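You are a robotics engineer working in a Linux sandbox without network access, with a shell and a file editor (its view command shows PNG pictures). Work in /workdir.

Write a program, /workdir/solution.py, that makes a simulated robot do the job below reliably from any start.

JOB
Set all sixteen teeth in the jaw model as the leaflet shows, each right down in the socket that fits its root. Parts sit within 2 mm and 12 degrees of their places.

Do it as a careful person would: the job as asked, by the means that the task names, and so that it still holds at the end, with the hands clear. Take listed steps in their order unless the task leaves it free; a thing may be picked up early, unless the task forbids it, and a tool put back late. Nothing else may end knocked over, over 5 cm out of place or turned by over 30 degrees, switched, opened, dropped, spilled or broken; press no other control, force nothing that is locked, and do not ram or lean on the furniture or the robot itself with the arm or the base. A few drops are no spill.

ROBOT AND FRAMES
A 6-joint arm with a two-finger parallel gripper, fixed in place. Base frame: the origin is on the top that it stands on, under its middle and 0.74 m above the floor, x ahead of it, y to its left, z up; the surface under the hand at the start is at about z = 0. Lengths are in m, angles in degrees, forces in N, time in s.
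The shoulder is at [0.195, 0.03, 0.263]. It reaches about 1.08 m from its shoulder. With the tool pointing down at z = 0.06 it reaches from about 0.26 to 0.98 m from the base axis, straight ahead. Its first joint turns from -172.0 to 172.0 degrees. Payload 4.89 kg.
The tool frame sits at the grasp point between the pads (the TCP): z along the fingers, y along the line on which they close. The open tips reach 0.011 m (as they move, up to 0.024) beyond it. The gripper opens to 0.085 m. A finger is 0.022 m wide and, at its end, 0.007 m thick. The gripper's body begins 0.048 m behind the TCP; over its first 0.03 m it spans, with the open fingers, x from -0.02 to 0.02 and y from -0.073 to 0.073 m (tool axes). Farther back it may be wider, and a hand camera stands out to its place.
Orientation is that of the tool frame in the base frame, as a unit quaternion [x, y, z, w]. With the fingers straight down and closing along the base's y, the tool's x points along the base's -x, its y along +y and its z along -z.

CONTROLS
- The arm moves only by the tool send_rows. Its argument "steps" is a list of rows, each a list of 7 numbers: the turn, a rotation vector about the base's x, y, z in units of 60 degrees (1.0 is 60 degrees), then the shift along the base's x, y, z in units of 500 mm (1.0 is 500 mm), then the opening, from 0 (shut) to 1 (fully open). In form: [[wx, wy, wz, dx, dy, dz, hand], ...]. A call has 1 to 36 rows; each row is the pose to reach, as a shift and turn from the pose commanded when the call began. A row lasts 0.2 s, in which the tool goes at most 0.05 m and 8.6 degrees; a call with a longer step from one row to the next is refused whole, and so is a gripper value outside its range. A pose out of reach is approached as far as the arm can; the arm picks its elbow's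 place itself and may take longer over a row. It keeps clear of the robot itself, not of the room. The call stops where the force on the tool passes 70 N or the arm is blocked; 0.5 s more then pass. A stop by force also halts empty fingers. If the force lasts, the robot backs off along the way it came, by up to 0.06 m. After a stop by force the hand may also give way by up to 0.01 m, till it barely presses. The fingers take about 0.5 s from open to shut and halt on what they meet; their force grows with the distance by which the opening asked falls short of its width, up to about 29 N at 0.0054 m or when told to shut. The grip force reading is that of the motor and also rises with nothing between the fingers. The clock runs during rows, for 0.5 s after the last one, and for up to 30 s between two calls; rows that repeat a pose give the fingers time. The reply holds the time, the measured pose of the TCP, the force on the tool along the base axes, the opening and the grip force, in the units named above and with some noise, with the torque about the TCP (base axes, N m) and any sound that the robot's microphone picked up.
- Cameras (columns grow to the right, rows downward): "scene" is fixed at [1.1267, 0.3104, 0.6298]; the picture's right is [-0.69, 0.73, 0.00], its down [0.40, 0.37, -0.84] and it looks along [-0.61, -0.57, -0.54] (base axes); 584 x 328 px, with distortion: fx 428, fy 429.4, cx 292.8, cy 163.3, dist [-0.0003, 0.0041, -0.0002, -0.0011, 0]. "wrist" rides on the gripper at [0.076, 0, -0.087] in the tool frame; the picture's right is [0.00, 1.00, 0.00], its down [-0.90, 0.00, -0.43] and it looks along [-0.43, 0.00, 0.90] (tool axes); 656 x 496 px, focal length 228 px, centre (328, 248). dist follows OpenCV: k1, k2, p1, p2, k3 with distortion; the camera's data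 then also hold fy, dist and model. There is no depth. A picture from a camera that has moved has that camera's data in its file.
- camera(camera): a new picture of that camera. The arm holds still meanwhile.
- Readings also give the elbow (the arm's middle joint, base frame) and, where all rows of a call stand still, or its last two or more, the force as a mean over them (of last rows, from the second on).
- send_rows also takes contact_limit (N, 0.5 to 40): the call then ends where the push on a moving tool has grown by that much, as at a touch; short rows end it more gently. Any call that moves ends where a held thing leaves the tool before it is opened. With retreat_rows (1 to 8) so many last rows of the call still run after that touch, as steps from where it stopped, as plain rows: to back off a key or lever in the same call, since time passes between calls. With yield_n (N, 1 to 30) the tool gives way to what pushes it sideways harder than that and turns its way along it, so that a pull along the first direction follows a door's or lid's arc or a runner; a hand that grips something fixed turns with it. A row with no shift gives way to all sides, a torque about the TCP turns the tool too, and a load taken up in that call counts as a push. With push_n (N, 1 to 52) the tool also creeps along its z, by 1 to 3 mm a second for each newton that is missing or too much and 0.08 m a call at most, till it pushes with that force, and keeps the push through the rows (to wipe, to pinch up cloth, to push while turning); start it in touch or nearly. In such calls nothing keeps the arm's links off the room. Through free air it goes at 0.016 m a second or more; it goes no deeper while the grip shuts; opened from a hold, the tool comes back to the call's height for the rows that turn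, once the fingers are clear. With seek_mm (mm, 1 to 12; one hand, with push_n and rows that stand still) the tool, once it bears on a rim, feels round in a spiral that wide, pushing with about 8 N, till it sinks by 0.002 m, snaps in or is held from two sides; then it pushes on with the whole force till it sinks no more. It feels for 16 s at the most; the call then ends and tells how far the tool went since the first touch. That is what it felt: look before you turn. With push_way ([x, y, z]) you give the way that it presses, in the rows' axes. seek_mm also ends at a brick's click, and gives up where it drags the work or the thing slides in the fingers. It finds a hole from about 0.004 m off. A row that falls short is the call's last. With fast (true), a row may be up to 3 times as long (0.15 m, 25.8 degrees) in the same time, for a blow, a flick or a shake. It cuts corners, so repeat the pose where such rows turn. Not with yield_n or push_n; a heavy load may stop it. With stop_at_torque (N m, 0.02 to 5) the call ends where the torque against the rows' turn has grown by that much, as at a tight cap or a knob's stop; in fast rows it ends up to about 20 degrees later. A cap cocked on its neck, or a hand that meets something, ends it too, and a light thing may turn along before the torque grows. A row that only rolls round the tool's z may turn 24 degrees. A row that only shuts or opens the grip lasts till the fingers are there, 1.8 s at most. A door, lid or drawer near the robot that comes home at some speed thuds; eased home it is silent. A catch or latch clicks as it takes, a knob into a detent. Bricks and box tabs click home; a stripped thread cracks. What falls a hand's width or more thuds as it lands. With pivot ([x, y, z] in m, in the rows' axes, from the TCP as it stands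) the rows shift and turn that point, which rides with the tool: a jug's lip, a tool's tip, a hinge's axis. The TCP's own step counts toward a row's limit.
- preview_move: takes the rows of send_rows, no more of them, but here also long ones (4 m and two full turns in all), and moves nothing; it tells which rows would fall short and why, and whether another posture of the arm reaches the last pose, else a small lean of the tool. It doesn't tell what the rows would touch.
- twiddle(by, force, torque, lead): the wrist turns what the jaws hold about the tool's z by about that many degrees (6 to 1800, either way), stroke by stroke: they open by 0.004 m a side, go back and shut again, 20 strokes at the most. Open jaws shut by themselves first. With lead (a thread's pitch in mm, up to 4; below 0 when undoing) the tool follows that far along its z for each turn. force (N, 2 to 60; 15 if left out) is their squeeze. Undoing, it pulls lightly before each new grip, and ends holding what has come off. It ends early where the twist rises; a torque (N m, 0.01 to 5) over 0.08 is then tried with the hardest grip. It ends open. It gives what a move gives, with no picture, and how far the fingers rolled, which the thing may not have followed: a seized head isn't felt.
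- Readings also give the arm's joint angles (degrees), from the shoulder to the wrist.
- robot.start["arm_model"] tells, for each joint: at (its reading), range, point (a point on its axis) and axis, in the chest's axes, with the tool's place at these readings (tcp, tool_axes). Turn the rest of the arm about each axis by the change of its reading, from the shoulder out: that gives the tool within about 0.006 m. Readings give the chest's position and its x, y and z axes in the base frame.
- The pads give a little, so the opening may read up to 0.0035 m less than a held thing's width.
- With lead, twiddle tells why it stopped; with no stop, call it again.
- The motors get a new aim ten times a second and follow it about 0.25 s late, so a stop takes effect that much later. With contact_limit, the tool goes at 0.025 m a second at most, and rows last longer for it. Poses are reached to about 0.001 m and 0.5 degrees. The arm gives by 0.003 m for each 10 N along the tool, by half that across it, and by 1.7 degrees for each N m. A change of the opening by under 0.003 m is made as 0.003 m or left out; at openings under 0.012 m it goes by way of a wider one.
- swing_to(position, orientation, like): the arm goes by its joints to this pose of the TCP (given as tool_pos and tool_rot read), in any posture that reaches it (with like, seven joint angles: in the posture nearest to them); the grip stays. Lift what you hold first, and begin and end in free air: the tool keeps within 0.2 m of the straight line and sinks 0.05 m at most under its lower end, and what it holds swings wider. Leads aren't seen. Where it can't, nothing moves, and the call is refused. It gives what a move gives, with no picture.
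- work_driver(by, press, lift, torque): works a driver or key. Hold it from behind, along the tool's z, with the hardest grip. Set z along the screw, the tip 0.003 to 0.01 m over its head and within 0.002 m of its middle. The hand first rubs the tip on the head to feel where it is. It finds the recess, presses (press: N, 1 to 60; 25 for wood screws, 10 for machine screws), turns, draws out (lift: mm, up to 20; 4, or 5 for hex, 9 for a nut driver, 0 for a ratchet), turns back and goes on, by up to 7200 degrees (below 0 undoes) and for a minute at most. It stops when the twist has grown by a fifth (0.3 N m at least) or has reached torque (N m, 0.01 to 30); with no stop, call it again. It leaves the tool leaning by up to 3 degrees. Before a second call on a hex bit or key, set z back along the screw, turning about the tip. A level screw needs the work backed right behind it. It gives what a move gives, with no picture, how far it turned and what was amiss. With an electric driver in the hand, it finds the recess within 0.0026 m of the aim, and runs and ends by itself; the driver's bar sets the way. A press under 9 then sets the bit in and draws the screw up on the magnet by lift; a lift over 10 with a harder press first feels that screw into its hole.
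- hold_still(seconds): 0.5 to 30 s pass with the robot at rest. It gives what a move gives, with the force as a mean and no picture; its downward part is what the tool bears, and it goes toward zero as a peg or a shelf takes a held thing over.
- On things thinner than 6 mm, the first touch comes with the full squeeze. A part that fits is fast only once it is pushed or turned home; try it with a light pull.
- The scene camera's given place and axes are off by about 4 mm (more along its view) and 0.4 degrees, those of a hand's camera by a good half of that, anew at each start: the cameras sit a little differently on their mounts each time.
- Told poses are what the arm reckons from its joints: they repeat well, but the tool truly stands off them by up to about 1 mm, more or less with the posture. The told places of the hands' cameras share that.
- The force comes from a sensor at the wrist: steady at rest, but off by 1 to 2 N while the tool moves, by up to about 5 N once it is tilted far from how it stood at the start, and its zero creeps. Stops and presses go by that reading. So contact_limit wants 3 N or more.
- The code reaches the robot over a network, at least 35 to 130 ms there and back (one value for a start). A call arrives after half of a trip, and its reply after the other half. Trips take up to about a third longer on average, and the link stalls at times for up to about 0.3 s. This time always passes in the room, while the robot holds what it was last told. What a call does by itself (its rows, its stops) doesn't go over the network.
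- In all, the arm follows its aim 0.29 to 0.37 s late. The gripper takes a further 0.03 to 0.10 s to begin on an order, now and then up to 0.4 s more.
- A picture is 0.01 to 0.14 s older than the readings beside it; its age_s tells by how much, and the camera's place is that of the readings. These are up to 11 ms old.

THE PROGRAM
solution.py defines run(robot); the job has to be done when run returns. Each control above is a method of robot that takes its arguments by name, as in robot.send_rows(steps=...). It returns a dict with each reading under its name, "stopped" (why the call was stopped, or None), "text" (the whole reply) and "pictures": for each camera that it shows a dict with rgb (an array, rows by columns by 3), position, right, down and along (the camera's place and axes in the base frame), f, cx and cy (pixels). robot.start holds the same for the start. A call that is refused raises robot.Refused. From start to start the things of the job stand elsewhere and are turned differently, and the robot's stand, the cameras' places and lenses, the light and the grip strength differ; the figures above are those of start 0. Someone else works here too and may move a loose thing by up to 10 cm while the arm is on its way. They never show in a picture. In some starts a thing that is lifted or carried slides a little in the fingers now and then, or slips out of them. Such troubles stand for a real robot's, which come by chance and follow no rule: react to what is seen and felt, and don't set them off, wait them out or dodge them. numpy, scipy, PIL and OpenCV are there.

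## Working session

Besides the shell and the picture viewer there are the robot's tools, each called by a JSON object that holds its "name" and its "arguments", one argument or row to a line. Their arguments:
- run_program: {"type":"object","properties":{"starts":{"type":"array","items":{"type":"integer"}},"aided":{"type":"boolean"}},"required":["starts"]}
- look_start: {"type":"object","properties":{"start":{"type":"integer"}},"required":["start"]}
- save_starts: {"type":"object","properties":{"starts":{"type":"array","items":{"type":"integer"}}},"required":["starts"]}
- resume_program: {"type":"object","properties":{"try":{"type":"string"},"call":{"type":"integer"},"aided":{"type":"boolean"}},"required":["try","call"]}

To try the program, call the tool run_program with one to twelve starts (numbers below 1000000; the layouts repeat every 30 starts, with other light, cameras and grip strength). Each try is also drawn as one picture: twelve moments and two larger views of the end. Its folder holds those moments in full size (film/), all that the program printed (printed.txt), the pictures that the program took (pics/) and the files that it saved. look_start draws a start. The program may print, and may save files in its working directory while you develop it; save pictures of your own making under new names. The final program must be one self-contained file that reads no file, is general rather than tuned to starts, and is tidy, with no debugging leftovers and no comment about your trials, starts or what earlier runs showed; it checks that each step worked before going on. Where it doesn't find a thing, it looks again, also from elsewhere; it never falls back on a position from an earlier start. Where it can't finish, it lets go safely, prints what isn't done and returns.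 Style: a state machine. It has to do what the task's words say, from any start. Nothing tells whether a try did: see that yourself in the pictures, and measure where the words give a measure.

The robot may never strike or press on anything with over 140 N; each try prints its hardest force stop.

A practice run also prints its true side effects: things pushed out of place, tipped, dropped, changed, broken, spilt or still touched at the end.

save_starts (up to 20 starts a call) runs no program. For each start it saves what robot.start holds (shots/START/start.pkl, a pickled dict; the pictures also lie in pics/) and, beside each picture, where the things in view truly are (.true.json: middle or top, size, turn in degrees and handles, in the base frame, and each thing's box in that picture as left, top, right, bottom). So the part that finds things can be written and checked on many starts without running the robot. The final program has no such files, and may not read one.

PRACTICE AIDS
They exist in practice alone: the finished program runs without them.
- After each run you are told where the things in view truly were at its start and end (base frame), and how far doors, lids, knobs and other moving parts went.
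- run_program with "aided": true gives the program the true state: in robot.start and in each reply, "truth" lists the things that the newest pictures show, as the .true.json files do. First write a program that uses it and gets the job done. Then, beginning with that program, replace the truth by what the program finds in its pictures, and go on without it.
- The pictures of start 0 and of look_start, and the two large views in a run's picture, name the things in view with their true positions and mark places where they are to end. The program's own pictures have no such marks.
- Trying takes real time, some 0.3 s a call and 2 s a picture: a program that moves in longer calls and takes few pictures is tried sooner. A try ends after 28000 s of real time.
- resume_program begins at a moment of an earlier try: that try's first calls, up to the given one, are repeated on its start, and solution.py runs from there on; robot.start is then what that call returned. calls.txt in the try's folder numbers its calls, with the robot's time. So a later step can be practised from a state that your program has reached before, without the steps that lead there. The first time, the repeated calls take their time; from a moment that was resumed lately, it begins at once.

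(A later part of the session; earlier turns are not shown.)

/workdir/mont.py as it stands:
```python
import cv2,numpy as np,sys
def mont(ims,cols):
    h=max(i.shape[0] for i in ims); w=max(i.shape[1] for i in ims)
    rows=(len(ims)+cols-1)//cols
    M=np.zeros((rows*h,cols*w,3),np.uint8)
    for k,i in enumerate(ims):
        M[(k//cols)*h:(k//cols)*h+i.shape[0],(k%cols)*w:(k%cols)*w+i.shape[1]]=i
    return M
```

View /workdir/runs/026_start5006/film.png

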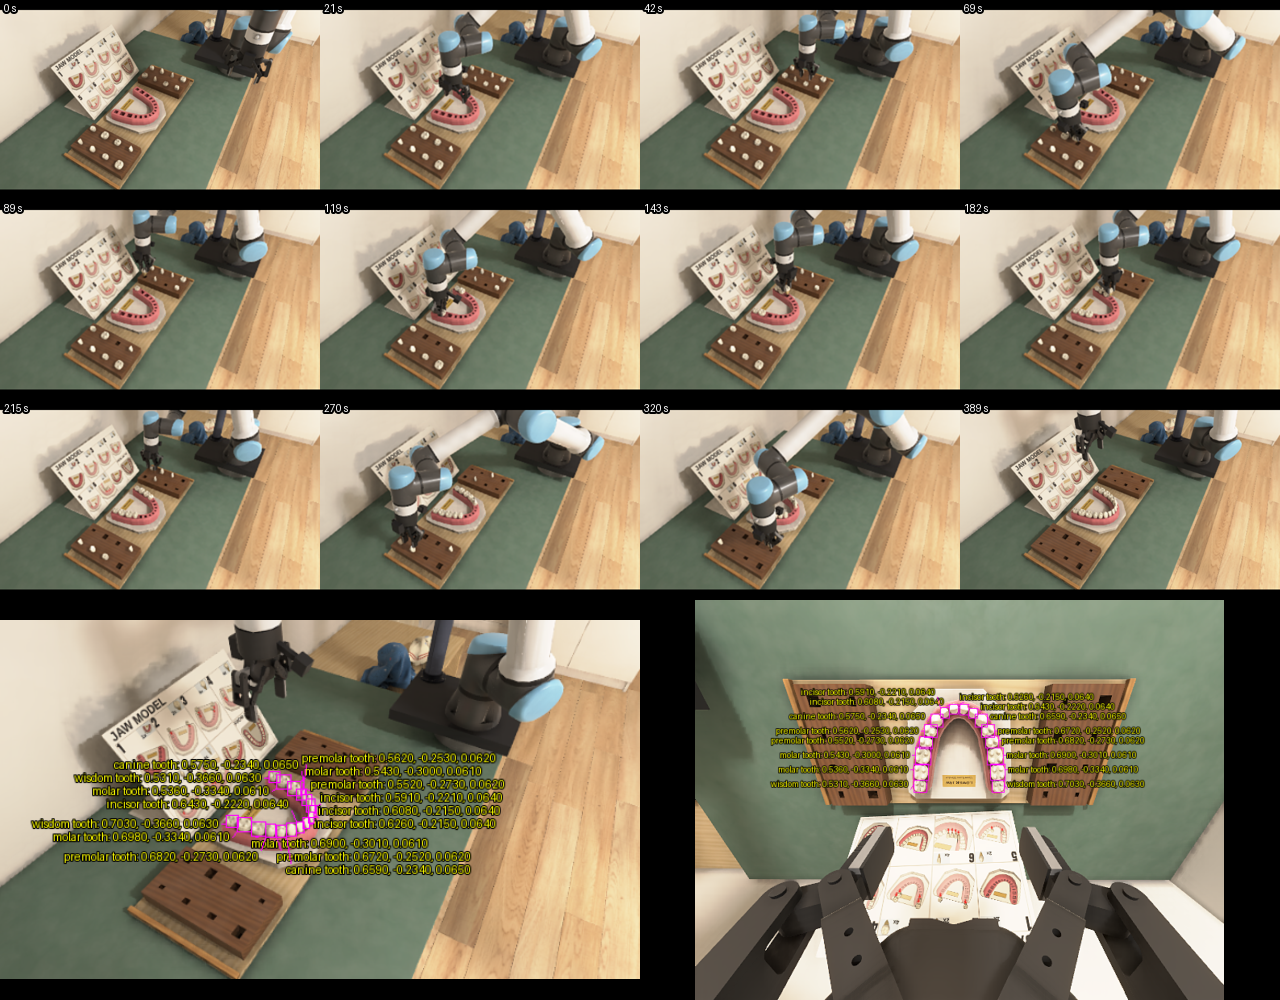

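```bash
cd /workdir && python3 - <<'E'
import glob,cv2
from mont import mont
ims=[]
for d in sorted(glob.glob('runs/026_start*')):
    f=sorted(glob.glob(d+'/pics/*wrist*.png'))[-5]
    im=cv2.imread(f)[20:290,178:478].copy()
    cv2.putText(im,d[-4:],(4,16),0,.55,(0,0,255),2); ims.append(im)
cv2.imwrite('v/a.png',mont(ims,4))
E
```

```text
(no output)
```

View /workdir/v/a.png

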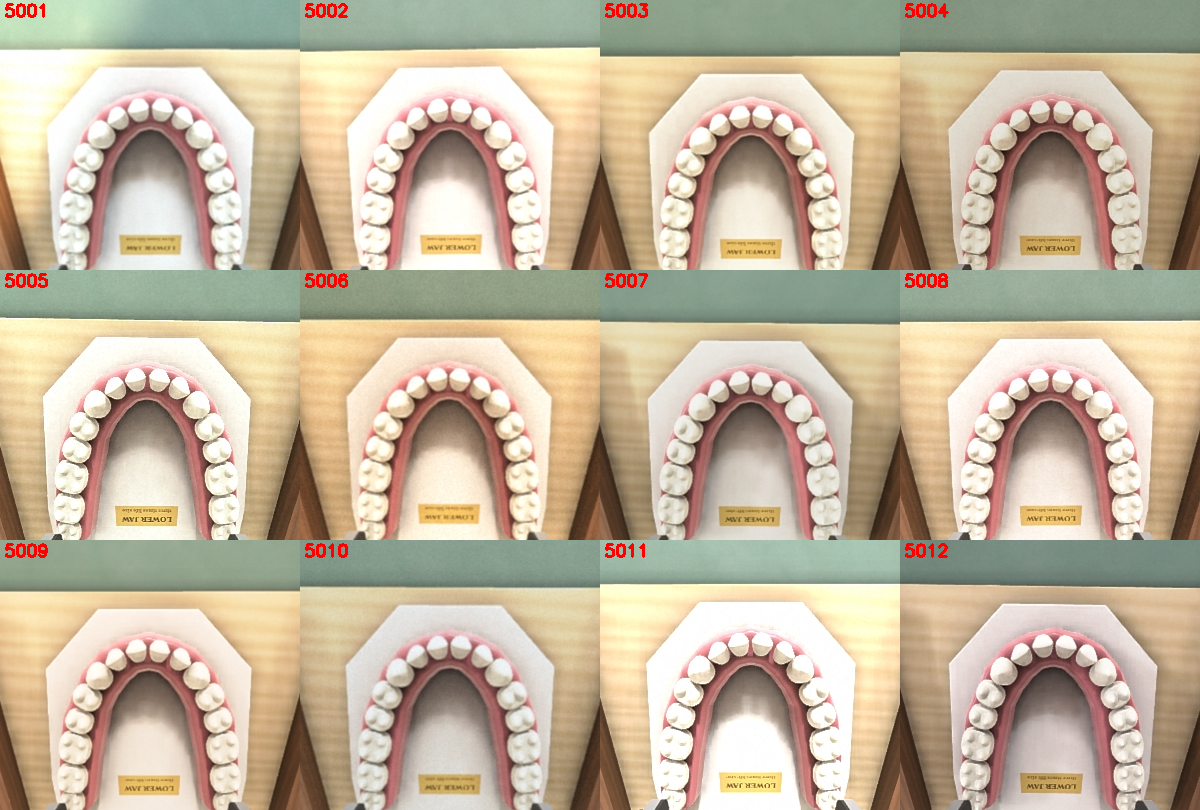

